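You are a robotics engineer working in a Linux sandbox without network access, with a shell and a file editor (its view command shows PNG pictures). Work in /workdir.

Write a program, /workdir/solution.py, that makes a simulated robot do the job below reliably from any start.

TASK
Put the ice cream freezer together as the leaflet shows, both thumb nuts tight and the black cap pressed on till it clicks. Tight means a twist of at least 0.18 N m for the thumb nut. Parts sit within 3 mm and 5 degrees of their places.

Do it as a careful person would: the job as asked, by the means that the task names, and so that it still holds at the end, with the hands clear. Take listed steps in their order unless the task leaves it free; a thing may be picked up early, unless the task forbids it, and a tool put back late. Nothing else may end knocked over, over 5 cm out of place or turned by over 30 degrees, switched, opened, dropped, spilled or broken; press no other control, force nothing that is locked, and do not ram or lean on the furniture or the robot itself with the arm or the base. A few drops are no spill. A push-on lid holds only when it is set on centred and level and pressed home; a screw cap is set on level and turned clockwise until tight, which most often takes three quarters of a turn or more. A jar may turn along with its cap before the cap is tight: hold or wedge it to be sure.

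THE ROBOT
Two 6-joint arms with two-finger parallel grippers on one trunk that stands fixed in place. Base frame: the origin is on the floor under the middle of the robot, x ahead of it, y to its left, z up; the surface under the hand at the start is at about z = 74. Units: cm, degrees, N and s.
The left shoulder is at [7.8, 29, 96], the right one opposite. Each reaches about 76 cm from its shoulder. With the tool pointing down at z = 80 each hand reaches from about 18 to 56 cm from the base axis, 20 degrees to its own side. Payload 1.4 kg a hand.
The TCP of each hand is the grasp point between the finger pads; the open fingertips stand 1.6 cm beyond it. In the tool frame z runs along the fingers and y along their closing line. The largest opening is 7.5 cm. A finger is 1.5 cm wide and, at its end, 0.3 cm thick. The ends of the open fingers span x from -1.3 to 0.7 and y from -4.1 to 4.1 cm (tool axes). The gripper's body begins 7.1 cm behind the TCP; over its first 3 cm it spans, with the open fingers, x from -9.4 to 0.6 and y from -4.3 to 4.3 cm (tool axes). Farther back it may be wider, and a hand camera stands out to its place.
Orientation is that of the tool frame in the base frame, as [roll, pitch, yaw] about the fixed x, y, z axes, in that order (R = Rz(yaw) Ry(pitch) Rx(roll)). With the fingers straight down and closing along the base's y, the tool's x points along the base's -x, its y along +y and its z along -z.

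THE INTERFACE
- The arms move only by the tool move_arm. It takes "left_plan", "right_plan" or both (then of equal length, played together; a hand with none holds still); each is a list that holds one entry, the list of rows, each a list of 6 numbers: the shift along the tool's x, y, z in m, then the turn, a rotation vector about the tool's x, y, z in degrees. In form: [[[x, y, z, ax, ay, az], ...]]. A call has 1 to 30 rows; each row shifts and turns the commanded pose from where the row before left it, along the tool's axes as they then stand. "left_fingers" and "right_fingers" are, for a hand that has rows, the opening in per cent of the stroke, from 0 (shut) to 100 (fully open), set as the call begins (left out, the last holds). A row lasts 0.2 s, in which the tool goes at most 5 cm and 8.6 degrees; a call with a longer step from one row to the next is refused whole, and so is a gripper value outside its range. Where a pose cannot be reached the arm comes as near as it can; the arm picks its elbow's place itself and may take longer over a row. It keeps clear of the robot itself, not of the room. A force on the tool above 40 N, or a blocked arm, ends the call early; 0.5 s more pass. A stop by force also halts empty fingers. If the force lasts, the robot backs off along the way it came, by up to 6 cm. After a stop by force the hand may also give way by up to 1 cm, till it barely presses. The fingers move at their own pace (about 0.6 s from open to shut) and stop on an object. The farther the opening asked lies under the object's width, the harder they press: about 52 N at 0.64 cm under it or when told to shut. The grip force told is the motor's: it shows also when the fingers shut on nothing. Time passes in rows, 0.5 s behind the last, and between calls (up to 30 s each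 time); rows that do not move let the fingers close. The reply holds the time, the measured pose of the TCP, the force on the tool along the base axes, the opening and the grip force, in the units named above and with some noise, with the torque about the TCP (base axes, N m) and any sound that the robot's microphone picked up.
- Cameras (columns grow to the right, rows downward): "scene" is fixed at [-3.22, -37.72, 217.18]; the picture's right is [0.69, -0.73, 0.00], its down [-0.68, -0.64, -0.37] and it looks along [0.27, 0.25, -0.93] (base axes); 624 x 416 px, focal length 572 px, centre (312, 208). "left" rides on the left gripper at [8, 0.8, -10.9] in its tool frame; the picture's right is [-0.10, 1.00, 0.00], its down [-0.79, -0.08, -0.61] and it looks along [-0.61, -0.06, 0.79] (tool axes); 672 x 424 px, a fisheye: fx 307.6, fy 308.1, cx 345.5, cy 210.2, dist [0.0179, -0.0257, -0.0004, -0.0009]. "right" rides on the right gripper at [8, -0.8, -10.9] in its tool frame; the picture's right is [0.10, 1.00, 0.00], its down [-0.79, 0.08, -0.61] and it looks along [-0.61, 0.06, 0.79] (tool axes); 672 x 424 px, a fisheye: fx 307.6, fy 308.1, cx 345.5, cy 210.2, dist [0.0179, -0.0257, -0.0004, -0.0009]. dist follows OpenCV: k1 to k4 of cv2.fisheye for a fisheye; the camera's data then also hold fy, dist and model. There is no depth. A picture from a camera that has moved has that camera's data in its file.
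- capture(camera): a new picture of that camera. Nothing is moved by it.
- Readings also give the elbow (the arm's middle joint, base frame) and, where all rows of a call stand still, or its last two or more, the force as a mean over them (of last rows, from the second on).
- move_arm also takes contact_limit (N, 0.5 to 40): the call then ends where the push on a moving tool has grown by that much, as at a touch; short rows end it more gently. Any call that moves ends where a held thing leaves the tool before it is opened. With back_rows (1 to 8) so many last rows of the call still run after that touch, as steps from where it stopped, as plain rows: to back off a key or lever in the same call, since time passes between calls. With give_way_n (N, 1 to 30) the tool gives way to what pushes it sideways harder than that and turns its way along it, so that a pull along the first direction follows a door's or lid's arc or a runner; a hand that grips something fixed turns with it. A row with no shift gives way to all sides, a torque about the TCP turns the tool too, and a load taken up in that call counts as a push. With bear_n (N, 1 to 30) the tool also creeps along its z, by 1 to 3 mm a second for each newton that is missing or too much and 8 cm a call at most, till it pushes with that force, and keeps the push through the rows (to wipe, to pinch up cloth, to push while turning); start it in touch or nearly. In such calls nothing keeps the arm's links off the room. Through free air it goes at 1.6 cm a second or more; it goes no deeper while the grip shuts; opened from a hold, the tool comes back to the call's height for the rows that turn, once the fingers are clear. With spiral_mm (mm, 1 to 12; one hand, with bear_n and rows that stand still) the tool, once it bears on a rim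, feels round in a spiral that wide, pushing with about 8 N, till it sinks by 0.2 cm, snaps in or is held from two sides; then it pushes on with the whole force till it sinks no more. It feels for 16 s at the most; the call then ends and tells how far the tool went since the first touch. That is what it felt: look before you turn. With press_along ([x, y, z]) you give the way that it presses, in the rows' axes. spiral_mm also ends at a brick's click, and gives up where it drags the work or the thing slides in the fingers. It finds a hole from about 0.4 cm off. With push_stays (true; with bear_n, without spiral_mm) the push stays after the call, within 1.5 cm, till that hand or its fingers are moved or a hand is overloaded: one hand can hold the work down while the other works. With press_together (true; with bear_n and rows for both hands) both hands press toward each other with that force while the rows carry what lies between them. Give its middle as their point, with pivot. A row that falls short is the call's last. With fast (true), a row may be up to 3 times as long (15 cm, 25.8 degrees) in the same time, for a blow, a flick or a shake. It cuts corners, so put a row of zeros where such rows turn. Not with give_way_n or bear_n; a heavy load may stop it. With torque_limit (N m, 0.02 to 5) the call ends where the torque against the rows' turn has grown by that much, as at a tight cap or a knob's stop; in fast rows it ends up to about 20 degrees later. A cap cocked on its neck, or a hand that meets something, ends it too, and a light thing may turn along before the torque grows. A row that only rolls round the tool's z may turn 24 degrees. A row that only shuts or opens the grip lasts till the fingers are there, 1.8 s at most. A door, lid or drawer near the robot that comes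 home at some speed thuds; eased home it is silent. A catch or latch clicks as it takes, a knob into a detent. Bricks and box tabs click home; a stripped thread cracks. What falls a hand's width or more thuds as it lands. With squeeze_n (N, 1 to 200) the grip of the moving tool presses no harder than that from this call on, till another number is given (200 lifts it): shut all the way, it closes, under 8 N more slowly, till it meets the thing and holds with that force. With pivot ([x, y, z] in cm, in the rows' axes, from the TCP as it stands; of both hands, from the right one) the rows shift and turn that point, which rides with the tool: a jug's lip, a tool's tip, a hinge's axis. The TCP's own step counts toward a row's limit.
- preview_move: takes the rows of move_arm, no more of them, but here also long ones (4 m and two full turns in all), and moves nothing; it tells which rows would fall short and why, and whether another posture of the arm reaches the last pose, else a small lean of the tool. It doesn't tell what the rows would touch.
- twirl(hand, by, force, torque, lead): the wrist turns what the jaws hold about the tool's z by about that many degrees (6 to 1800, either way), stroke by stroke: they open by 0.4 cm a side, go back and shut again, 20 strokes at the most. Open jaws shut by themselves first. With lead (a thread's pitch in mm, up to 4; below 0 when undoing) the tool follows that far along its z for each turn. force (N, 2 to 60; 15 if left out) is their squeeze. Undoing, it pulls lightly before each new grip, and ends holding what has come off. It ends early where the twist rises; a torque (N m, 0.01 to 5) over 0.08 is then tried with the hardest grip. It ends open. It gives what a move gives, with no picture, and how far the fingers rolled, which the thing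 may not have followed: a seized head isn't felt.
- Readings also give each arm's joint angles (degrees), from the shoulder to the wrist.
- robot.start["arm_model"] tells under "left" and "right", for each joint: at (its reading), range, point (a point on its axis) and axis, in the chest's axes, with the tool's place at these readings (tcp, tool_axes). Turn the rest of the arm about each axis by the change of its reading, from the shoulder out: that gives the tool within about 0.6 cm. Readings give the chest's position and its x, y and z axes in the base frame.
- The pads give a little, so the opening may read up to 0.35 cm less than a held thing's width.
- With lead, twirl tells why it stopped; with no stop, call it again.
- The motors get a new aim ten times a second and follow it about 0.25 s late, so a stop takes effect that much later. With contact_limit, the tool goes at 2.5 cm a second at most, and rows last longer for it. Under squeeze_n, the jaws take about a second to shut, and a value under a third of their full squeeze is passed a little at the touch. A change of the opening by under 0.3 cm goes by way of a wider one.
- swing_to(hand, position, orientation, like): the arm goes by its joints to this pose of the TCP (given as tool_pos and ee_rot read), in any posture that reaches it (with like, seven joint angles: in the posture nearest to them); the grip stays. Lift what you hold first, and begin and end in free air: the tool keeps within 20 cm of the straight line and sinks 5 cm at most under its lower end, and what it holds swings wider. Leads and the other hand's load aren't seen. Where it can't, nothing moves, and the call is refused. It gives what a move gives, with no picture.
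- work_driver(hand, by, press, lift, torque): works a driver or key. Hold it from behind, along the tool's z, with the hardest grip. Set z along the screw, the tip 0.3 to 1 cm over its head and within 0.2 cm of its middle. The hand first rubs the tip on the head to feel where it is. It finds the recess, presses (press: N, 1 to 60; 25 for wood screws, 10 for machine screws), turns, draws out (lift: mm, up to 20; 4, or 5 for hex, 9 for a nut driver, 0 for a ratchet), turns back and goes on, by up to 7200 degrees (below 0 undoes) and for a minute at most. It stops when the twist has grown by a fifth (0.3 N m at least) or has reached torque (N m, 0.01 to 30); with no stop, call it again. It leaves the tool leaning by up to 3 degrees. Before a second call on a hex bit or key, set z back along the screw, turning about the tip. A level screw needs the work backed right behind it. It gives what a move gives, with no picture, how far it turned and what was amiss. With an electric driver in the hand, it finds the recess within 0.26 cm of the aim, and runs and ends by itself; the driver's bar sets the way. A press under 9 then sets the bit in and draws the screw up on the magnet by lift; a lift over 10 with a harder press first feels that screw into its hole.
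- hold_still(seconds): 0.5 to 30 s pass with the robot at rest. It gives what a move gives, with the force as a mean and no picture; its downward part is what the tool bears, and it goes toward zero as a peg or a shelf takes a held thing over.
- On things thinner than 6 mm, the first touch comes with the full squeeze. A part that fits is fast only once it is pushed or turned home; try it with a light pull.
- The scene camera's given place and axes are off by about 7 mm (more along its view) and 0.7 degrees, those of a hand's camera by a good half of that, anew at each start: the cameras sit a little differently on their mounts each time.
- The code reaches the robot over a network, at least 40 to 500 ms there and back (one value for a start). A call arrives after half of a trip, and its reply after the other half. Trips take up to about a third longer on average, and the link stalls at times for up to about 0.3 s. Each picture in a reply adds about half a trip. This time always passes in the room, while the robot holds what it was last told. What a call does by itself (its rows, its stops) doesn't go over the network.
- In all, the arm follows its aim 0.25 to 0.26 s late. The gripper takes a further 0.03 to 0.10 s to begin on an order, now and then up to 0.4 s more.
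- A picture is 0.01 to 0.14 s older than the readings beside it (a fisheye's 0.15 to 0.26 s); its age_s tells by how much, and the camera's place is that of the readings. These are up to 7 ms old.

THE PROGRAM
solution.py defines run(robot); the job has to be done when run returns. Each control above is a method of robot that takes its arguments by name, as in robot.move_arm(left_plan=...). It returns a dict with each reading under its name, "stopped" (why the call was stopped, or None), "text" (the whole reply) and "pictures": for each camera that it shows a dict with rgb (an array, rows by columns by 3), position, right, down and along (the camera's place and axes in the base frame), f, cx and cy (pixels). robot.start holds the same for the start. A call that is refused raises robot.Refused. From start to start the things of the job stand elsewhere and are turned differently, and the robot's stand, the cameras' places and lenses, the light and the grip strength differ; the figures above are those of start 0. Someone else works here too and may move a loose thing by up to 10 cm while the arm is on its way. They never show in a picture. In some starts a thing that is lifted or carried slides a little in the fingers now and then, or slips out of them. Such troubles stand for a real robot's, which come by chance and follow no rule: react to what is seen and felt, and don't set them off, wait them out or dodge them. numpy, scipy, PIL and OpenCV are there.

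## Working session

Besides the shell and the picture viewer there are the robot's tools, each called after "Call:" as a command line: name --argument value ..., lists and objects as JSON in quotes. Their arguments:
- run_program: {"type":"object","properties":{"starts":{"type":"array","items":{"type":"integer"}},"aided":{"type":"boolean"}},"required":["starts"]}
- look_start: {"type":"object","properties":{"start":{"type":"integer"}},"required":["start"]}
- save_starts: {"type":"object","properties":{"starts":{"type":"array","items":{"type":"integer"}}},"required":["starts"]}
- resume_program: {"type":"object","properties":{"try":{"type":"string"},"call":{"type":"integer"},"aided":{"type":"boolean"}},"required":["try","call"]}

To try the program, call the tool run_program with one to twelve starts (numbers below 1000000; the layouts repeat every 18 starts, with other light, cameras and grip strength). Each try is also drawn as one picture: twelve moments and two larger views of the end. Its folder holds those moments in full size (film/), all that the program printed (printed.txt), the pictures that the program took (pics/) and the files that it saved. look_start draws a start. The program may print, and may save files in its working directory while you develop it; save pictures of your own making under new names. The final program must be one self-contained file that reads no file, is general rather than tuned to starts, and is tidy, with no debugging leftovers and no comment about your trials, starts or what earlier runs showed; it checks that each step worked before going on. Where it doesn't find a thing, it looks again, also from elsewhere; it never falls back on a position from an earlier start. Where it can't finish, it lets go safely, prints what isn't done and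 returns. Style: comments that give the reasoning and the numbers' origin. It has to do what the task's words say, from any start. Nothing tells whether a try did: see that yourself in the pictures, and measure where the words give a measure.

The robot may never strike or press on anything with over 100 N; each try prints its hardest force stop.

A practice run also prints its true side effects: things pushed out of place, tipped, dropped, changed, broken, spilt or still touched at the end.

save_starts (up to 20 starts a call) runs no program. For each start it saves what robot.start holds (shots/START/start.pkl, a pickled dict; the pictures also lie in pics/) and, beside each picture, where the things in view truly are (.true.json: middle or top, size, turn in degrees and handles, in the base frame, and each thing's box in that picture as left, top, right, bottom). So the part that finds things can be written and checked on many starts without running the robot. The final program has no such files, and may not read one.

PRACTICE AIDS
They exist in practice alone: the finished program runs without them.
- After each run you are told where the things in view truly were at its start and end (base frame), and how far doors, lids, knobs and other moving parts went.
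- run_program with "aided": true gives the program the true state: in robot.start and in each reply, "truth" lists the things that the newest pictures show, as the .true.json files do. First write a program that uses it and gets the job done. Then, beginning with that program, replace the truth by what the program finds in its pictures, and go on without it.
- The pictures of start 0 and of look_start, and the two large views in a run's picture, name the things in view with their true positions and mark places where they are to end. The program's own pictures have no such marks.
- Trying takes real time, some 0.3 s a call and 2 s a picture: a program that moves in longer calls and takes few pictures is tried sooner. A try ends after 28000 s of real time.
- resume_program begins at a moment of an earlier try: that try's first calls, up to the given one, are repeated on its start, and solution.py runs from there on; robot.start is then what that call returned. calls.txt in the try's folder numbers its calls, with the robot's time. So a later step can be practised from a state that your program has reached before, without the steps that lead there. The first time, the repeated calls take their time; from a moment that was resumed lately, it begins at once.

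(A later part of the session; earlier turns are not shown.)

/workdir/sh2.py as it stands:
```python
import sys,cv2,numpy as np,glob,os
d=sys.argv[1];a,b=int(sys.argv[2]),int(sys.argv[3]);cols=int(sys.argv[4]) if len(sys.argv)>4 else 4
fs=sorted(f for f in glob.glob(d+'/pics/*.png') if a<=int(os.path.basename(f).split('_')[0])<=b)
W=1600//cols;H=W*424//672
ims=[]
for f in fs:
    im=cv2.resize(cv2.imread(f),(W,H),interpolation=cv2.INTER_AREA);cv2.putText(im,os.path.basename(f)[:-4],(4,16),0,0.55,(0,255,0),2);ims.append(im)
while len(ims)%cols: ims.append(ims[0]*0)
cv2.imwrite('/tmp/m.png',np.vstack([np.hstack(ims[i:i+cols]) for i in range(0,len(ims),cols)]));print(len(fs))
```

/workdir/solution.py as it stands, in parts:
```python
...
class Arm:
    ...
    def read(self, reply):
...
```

```bash
cd /workdir && python3 - <<'EOF'
import re
s=open('t70.py').read()
new='''E={
56:dict(pail=(45.0,15.7,28),can=(45.0,15.7,80.8),lid=(45.0,15.8,87.0),bridge=(44.9,15.7,88.8,-152),crank=(47.6,17.2,91.7,26),n=[(53.7,20.4,89.8),(36.3,11.0,89.8)],cap=(45.0,15.8,91.4)),
57:dict(pail=(43.9,1.0,-94),can=(43.9,0.9,80.8),lid=(43.9,1.0,87.0),bridge=(43.9,1.1,88.8,-94),crank=(46.9,0.7,91.6,-6),n=[(44.6,10.9,89.8),(43.2,-8.8,89.8)],cap=(44.0,1.0,91.4)),
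58:dict(pail=(45.2,13.1,-97),can=(45.2,13.1,80.8),lid=(45.3,13.1,87.0),bridge=(45.3,13.1,88.8,83),crank=(42.3,13.4,91.6,173),n=[(44.1,3.2,89.8),(46.4,22.9,89.8)],cap=(45.3,13.1,91.4)),
59:dict(pail=(36.7,27.0,-168),can=(36.6,26.9,80.8),lid=(36.7,26.9,87.0),bridge=(36.8,26.9,88.8,12),crank=(37.3,24.0,91.7,-78),n=[(46.4,29.0,89.8),(27.0,24.9,89.8)],cap=(36.7,26.9,91.4)),
60:dict(pail=(40.6,18.0,-86),can=(40.6,17.9,80.8),lid=(40.6,18.0,87.0),bridge=(40.6,18.0,88.8,-86),crank=(43.6,18.3,91.6,4),n=[(40.0,27.9,89.8),(41.3,8.2,89.8)],cap=(40.6,18.0,91.4)),
61:dict(pail=(44.2,2.5,2),can=(44.1,2.6,80.8),lid=(44.2,2.5,87.0),bridge=(44.2,2.6,88.8,-178),crank=(44.3,-0.4,91.6,-87),n=[(34.3,2.2,89.8),(54.1,2.8,89.8)],cap=(44.2,2.6,91.4))}
for s,e'''
exec(s[:s.index('E={')]+new+s[s.index('for s,e')+7:])
EOF
grep -n -i -E "tight|click|torque" solution.py; for d in runs/043_start* runs/044_start* runs/045_start*; do echo "$d: $(tr '\n' '|' < $d/printed.txt)"; cmp -s $d/solution.py solution.py || echo DIFFERENT; done
python3 - <<'EOF'
import glob,cv2,os,numpy as np
ims=[]
for d in sorted(glob.glob('/workdir/runs/04[45]_start*')):
    f=sorted(glob.glob(d+'/pics/*.png'),key=lambda f:int(os.path.basename(f).split('_')[0]))[-1]
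    im=cv2.resize(cv2.imread(f),(560,353),interpolation=cv2.INTER_AREA);cv2.putText(im,d[-2:]+' '+os.path.basename(f)[:-4],(4,18),0,0.6,(0,255,0),2);ims.append(im)
cv2.imwrite('/tmp/m.png',np.vstack([np.hstack(ims[i:i+3]) for i in range(0,12,3)]))
EOF
```

```text
56 mm off: can 0.0 lid 1.0 bridge 1.0 hub 2.1 cap 1.0 nuts 0.7 0.7; bridge yaw 0
57 mm off: can 1.0 lid 0.0 bridge 1.0 hub 0.2 cap 1.0 nuts 0.3 0.8; bridge yaw 0
58 mm off: can 0.0 lid 1.0 bridge 1.0 hub 1.0 cap 1.0 nuts 1.3 0.3; bridge yaw 0
59 mm off: can 1.4 lid 1.0 bridge 1.4 hub 0.7 cap 1.0 nuts 0.6 0.4; bridge yaw 0
60 mm off: can 1.0 lid 0.0 bridge 0.0 hub 0.9 cap 0.0 nuts 0.9 0.8; bridge yaw 0
61 mm off: can 1.4 lid 0.0 bridge 1.0 hub 1.1 cap 1.0 nuts 0.5 0.5; bridge yaw 0
776:        self.force, self.torque = np.array(reply[side + '_contact_force']), np.array(reply[side + '_ft_torque'])
1111:    it has clicked or been turned tight. home: whether its step is done."""
1955:        """Presses the held cap harder and harder till it clicks, which takes about 10 N."""
1958:            if not self.clicked():
1961:                if not self.clicked():
1963:        cap.fast = self.clicked()
1965:    def clicked(self):
1966:        return 'snap' in self.rig.heard or 'click' in self.rig.heard
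1988:        """Turns the hand about the stud. Gives the yaw that it has got to and the torque that it bears."""
1992:        torque = arm.torque + np.cross((arm.pose()[:3, 3] - nut.pose()[:3, 3]) / 100, arm.force)
1993:        return (first + last) / 2 + wrap(yaw - (first + last) / 2), torque[2]
2010:        """Runs the nut down its stud stroke by stroke and tightens it, with the hand that has the
2039:                limit = {'torque_limit': 0.12} if heights[-1] < 0.3 else {}
2040:                yaw, torque = self.turn(nut, arm, grip, high, low, free=False, squeeze_n=LIGHT, **limit)
2042:                drags += [torque] * (not arm.halted)
2044:                yaw, load = self.tighten(nut, arm, grip, yaw, low, np.median(drags[-5:] or [0.1]))
2055:    def tighten(self, nut, arm, grip, yaw, low, drag):
2057:        the torque grows by 0.013 N m a degree, and its reading is good to 0.05 N m once the joints' drag is
2063:            yaw, torque = self.turn(nut, arm, grip, aim, aim - step, 2, free=False, rest=3)
2065:            loads.append(torque - drag)
runs/043_start44: The freezer is put together.|
runs/043_start45: the canister is not where it was|The freezer is put together.|
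runs/043_start46: the canister is not where it was|The freezer is put together.|
runs/043_start47: the cap is not where it was|The freezer is put together.|
runs/043_start48: the nut left the fingers|The freezer is put together.|
runs/043_start49: the nut left the fingers|The freezer is put together.|
runs/044_start50: the canister left the fingers|the bridge left the fingers|The freezer is put together.|
runs/044_start51: The freezer is put together.|
runs/044_start52: the canister is not where it was|the dasher has slid in the fingers|The freezer is put together.|
runs/044_start53: the nut is not where it was|The freezer is put together.|
runs/044_start54: The freezer is put together.|
runs/044_start55: the dasher has slid in the fingers|The freezer is put together.|
runs/045_start56: The freezer is put together.|
runs/045_start57: The freezer is put together.|
runs/045_start58: the lid left the fingers|The freezer is put together.|
runs/045_start59: The freezer is put together.|
runs/045_start60: The freezer is put together.|
runs/045_start61: the canister left the fingers|The freezer is put together.|
```

View /tmp/m.png

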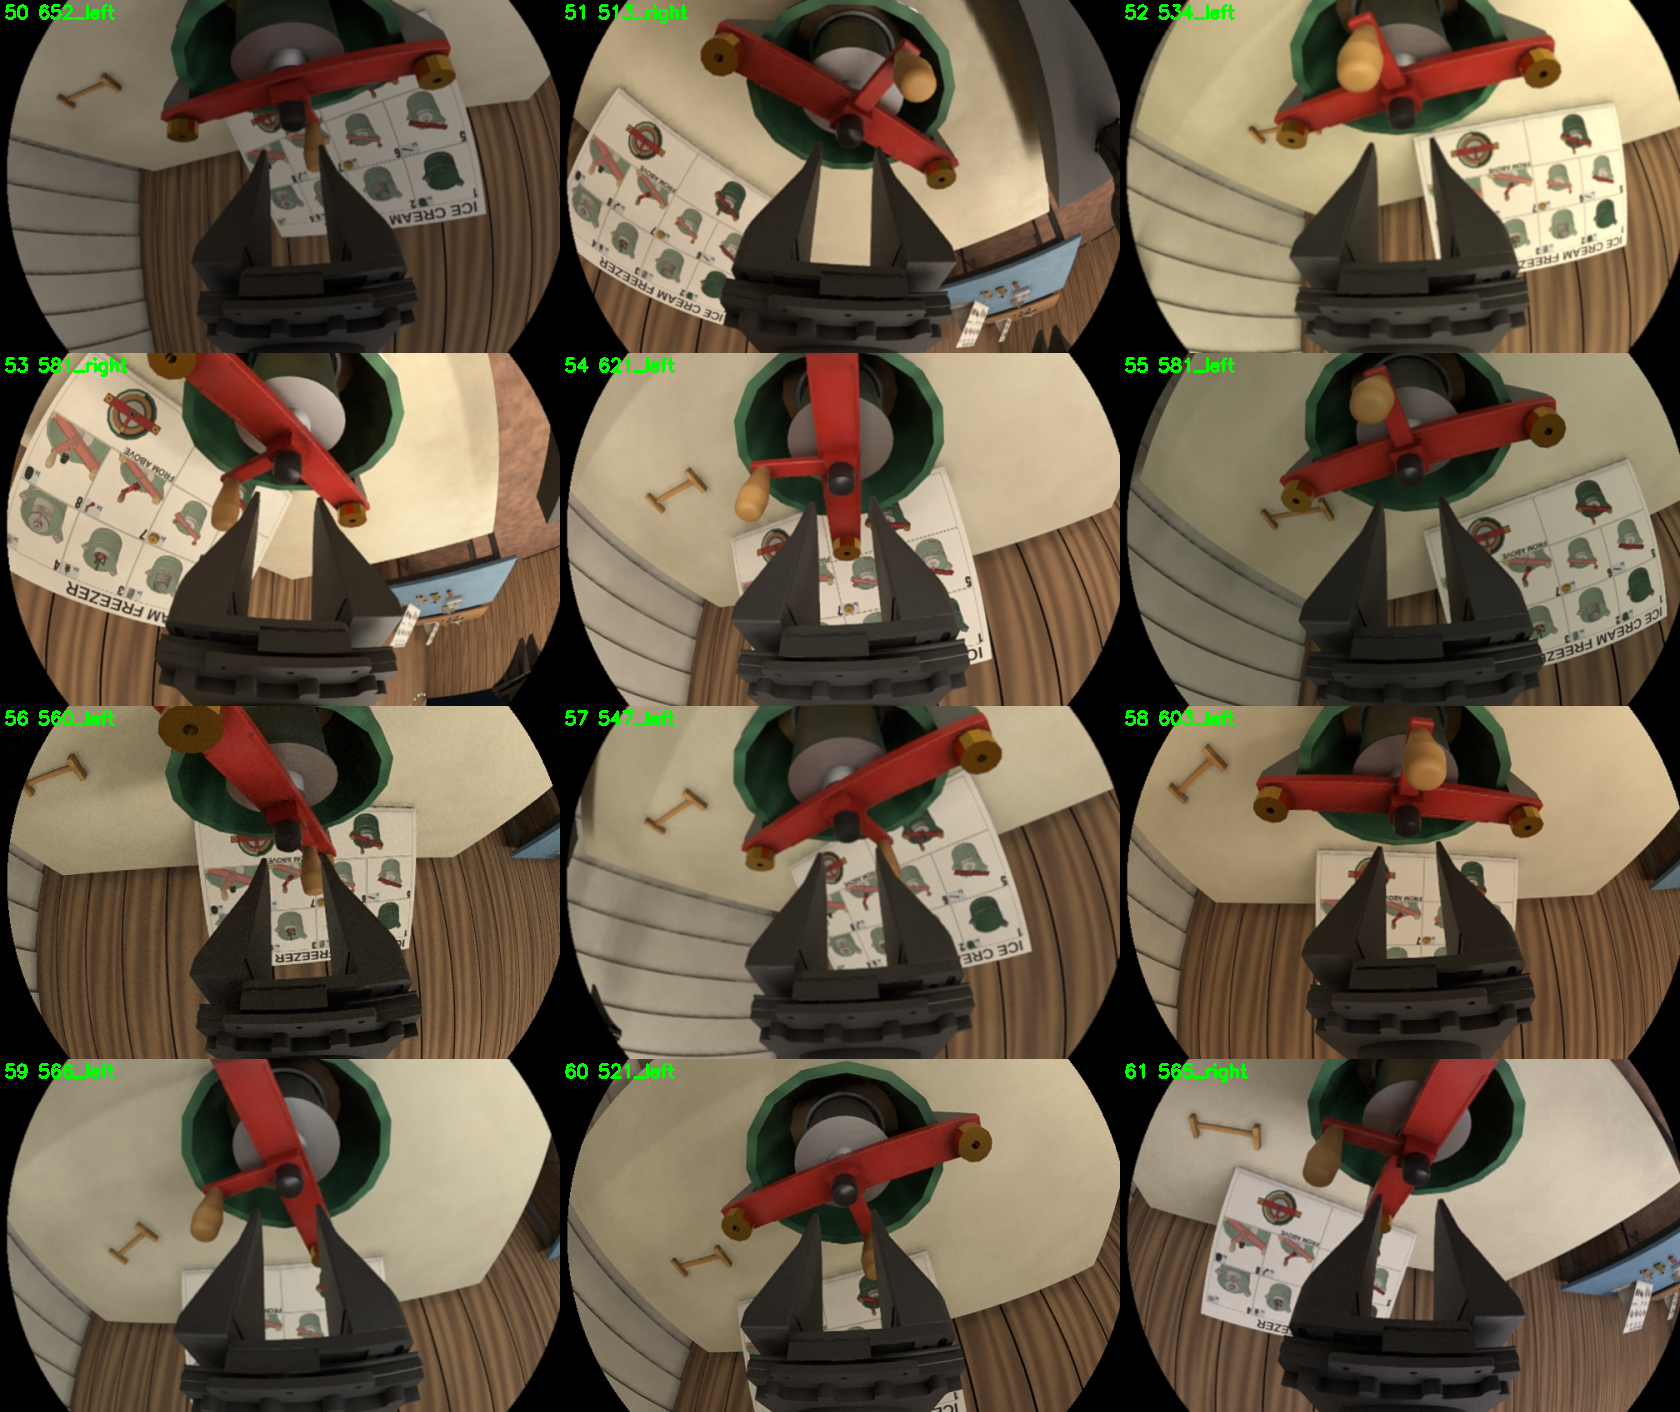

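```bash
cd /workdir && sed -n 2005,2075p solution.py; grep -n -i -E "def .*(slide|shove|draw|make_room|nearer)" solution.py; cmp solution.py old/final_a.py && echo unchanged; ls runs/044_start55/pics/*.png | xargs -n1 basename | head -40 | tr '\n' ' '; python3 sh2.py runs/044_start55 1 62 4
```

```text
    def turned_by(self, nut, angle):
        nut.local = nut.local @ upright(Z * PITCH * angle / 360, angle)
        nut.loosen(doubt((0.02, 0.02, 0.04), (0.5, 0.5, 8)))

    def screw(self, nut):
        """Runs the nut down its stud stroke by stroke and tightens it, with the hand that has the
        longest stroke for the least lean. Tells whether the thread has taken."""
        sweeps = {(arm, grip): self.sweep(nut, arm, grip)
                  for arm in self.rig.arms for grip in nut.kind.grips if grip.final and grip.lean in range(0, 57, 8)}
        arm, grip = max(sweeps, key=lambda k: min(160, sweeps[k][1] - sweeps[k][0]) - k[1].lean)
        low, high = sweeps[arm, grip]
        if high - low < 30:
            raise Trouble('no hand can turn the nut')
        yaw = (low + high) / 2
        self.travel(arm, self.on_nut(nut, grip, yaw) @ pose(-Z * 3), fingers=grip.width + 1.4)
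        self.look(arm, nut)
        arm.glide(self.on_nut(nut, grip, yaw), pace=1.2)
        drags, heights, bearing, nut.fast = [], [], False, False
        for _ in range(45):
            self.turn(nut, arm, grip, yaw, high)
            self.check(arm)
            if not self.look(arm, nut) and not self.look(arm, nut) or not self.in_place(nut, 1.0):
                nut.seen = False
                raise Trouble('the nut is not on its stud')
            heights.append(self.misfit(nut)[1])
            # Two turns that do not take it down by a quarter of their due show that the thread has not taken.
            back = int(720 / (high - low)) + 1
            if len(heights) > back and heights[-1] > 0.45 and heights[-1 - back] - heights[-1] < 0.05:
                break
            self.steer(arm, self.on_nut(nut, grip, high), 0.33)
            self.turn(nut, arm, grip, high, high, fingers=0, squeeze_n=LIGHT, rest=5, free=False)
            yaw = high
            if not bearing:
                # Near the bridge a low limit stops the nut gently when it comes to bear.
                limit = {'torque_limit': 0.12} if heights[-1] < 0.3 else {}
                yaw, torque = self.turn(nut, arm, grip, high, low, free=False, squeeze_n=LIGHT, **limit)
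                bearing = bool(arm.halted) and heights[-1] < 0.3
                drags += [torque] * (not arm.halted)
            if bearing and yaw - low > 30:
                yaw, load = self.tighten(nut, arm, grip, yaw, low, np.median(drags[-5:] or [0.1]))
                bearing = load > 0.1
            self.turned_by(nut, yaw - high)
            arm.ease()
            arm.jaws(grip.width + 1.2)
            if nut.fast:
                break
        self.shift(arm, unit(0.5 * Z - arm.pose()[:3, 2]) * 3.5)
        nut.seen = self.look(arm, nut) or self.inspect(nut)
        return self.misfit(nut)[1] < 0.45

    def tighten(self, nut, arm, grip, yaw, low, drag):
        """Turns on with the full grip in small steps; gives the yaw reached and the last load. On a seated nut
        the torque grows by 0.013 N m a degree, and its reading is good to 0.05 N m once the joints' drag is
        taken off. So 0.3 N m twice running is well over the 0.18 asked, and 32 easy degrees mean a false alarm."""
        arm.jaws(0)
        aim, loads, thinnest = yaw, [0], grip.width - 0.5
        while aim > low and not nut.fast and arm.width > thinnest and (len(loads) < 5 or max(loads[-2:]) > 0.1):
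            step = 4 if loads[-1] > 0.1 else 8
            yaw, torque = self.turn(nut, arm, grip, aim, aim - step, 2, free=False, rest=3)
            aim -= step
            loads.append(torque - drag)
            if arm.width > thinnest:  # else the fingers have slipped off
                nut.fast = min(loads[-2:]) > 0.3 or loads[-1] > 0.5
                if not nut.fast:
                    self.check(arm)
        return yaw, loads[-1]

    # The whole job

    def choose_stud(self, nut):
        """Of the free studs, the one that the nut gets to more easily."""
unchanged
000_left.png 000_right.png 000_scene.png 004_scene.png 007_left.png 009_left.png 012_left.png 017_left.png 020_left.png 023_left.png 046_left.png 047_left.png 049_left.png 051_left.png 054_left.png 060_left.png 065_left.png 067_left.png 070_left.png 072_left.png 078_left.png 084_left.png 087_left.png 089_left.png 091_left.png 098_left.png 101_left.png 103_left.png 105_left.png 129_left.png 134_left.png 136_left.png 139_left.png 141_left.png 147_left.png 150_left.png 152_left.png 154_left.png 165_left.png 167_left.png 13xargs: basename: terminated by signal 13
```

View /tmp/m.png

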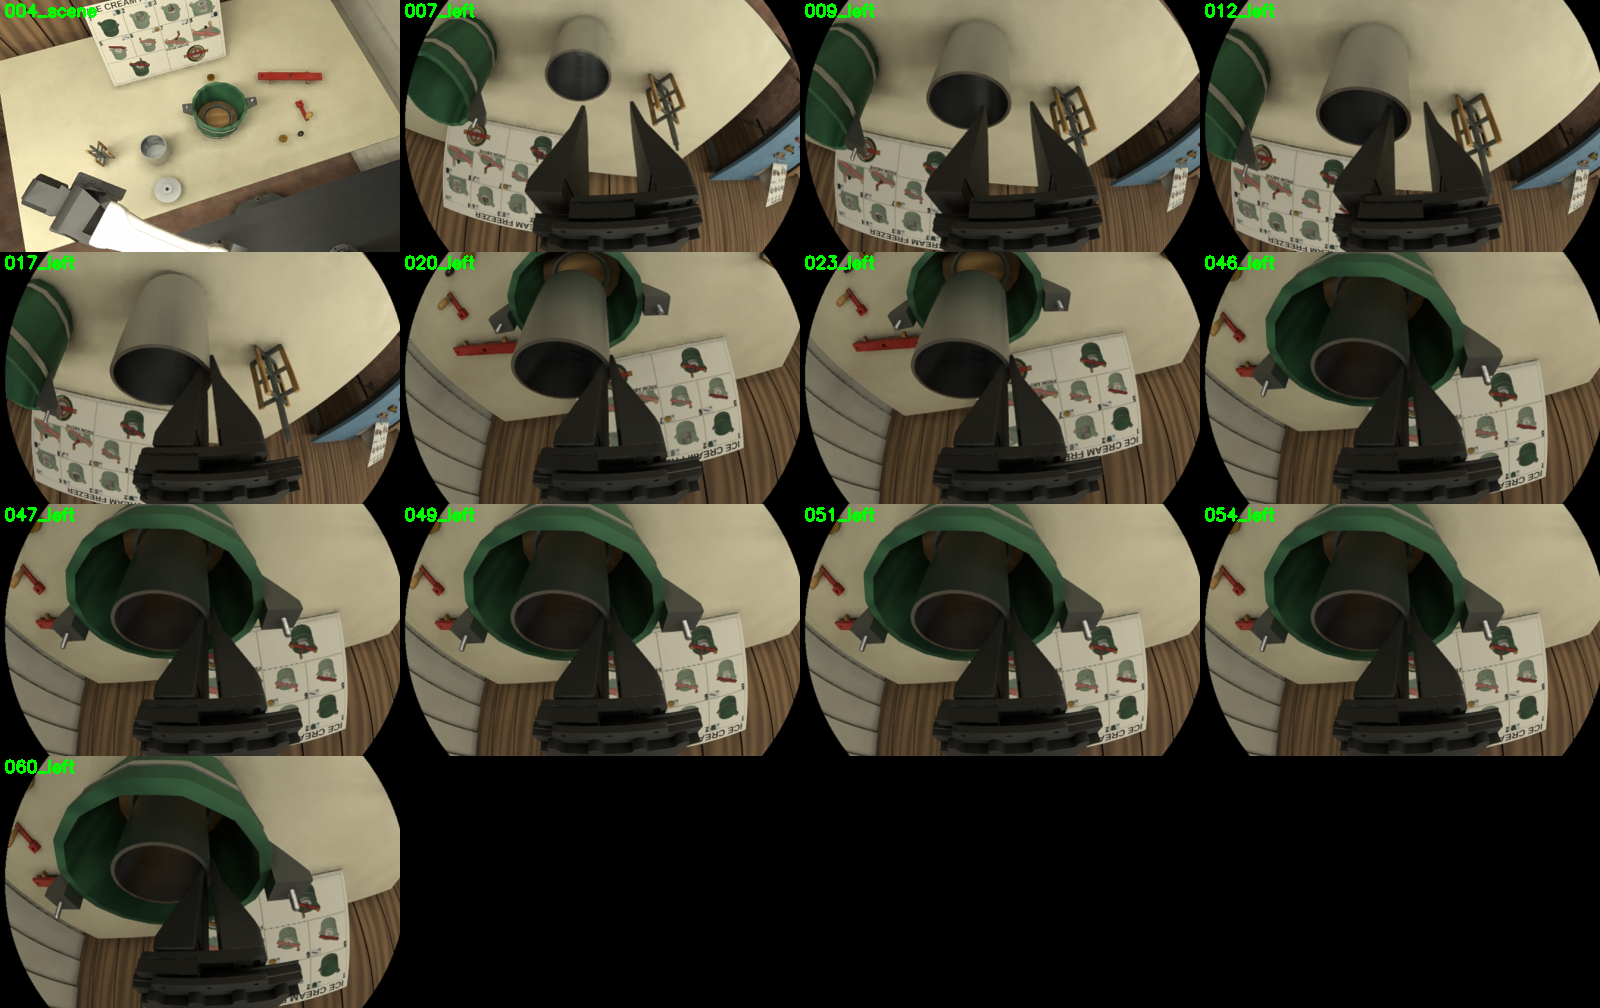

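```bash
cd /workdir && grep -n -i "pail" solution.py | sed -n 1,80p | grep -i -E "def |\"\"\"|#|slid" ; python3 - <<'EOF'
import glob,os
fs=sorted(glob.glob('/workdir/runs/044_start55/pics/*.png'),key=lambda f:int(os.path.basename(f).split('_')[0]))
print(' '.join(os.path.basename(f)[:-4] for f in fs[38:]))
EOF
python3 sh2.py runs/044_start55 225 420 7
```

```text
1147:        poses on the pail. fallen: whether it may lie otherwise than it was laid out."""
1211:        if sure and part.name == 'pail':  # only its ears tell its yaw: they score 0.8 where they are, 0.4 at most elsewhere
1221:    """T and the poses in which the part has much the same outline: the pail turned by any number of
1360:    """Chooses arms, grips and ways. table: two corners of an area that is known to be table. stand: where the pail first stood."""
1439:        # Low down are the small parts, higher up the pail's ears overhang.
1475:        """A slide of the pail, to so far from where it first stood, that lets a hand get at the part and at its
1488:                    # Pulled or pushed in line with its middle, the pail does not turn.
1503:        """A height that clears everything, found or not: the pail and the dasher are 16 cm tall."""
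1508:        cannot go up, as from under one of the pail's ears, first steps aside."""
1627:        """Takes a picture and takes in the pail, the bridge on it and these parts. Tells whether the last of them was seen.
1669:        in their plane; standing, it is pushed over the table; on the pail it shifts or drops within its play."""
1809:        """Slides the pail, no farther than need be, where the part lies close behind it or its place is out of reach."""
1816:                for _ in range(4):  # the soft arm stays behind by the pail's friction, so it is led on
1828:        """A part's pose, level and turned as at home (pail's axes), in line with the gate and up cm over it."""
1943:        """Looks at a part on the pail from above, from up to two places. Tells whether it is there."""
1972:        The elbow stays well bent: a stretched arm sags, and would drag the pail along."""
165_left 167_left 171_left 175_left 179_right 181_right 183_right 188_right 190_right 192_right 194_right 197_right 203_right 207_right 211_left 213_left 215_left 220_left 222_left 224_left 226_left 228_left 230_left 234_left 239_left 241_left 244_left 252_left 259_left 266_left 272_left 279_left 286_left 292_left 299_left 306_left 312_left 319_left 325_left 332_left 339_left 345_left 357_left 359_left 361_left 363_left 373_left 375_left 377_left 379_left 385_left 387_left 390_left 393_left 398_left 400_left 403_left 410_left 417_left 423_left 430_left 437_left 444_left 450_left 456_left 463_left 469_left 476_left 482_left 488_left 495_left 509_left 511_left 513_left 516_left 522_left 524_left 526_left 528_left 530_left 533_left 537_left 540_left 545_left 548_left 552_left 554_left 556_left 558_left 563_left 565_left 567_left 569_left 571_left 575_left 581_left
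39
```

View /tmp/m.png

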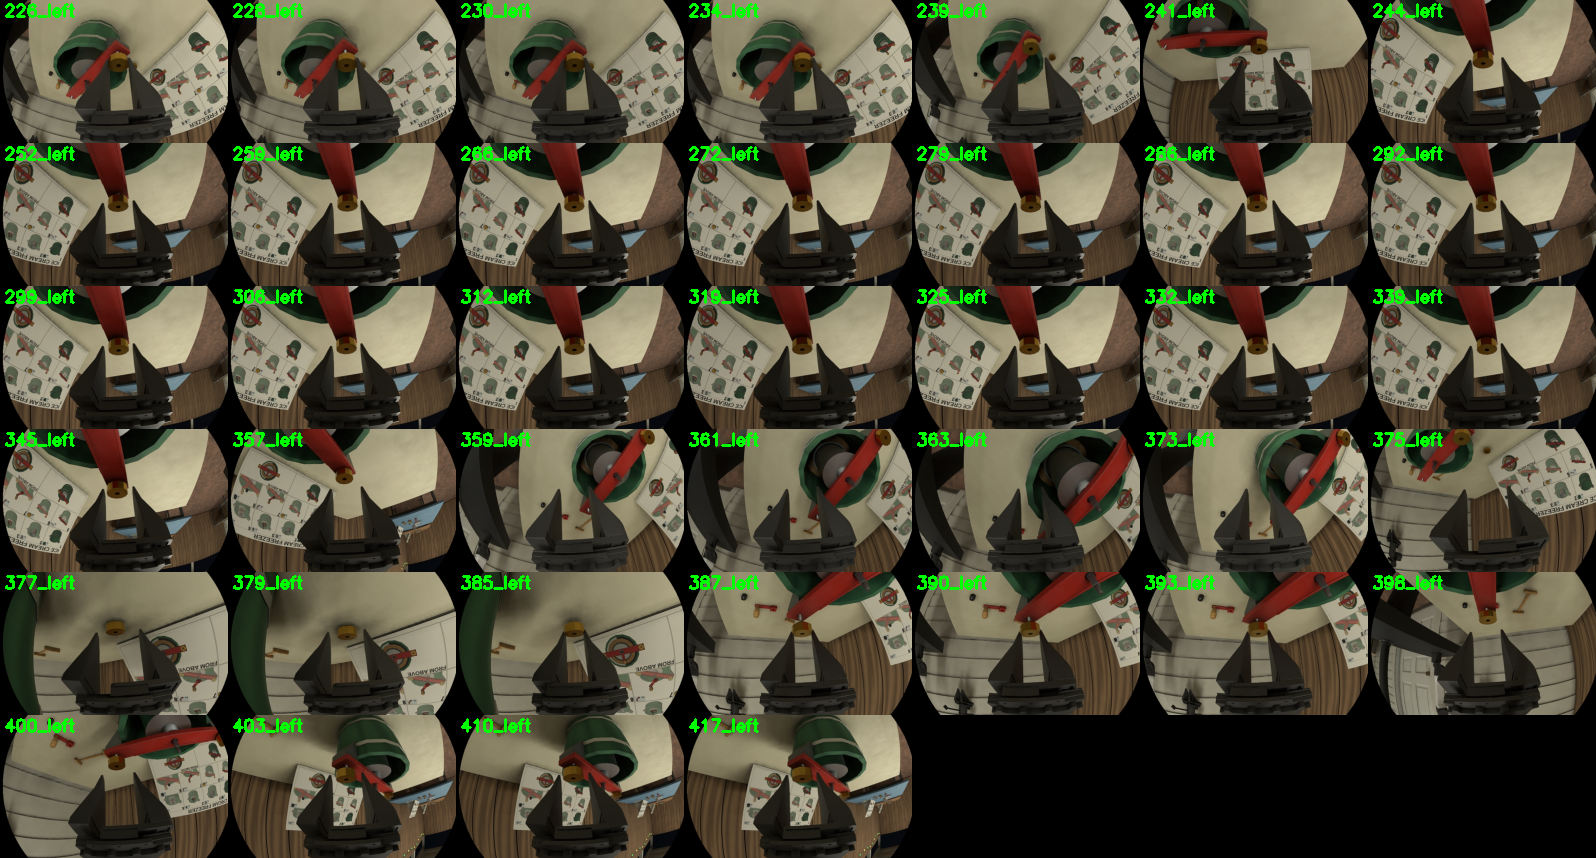

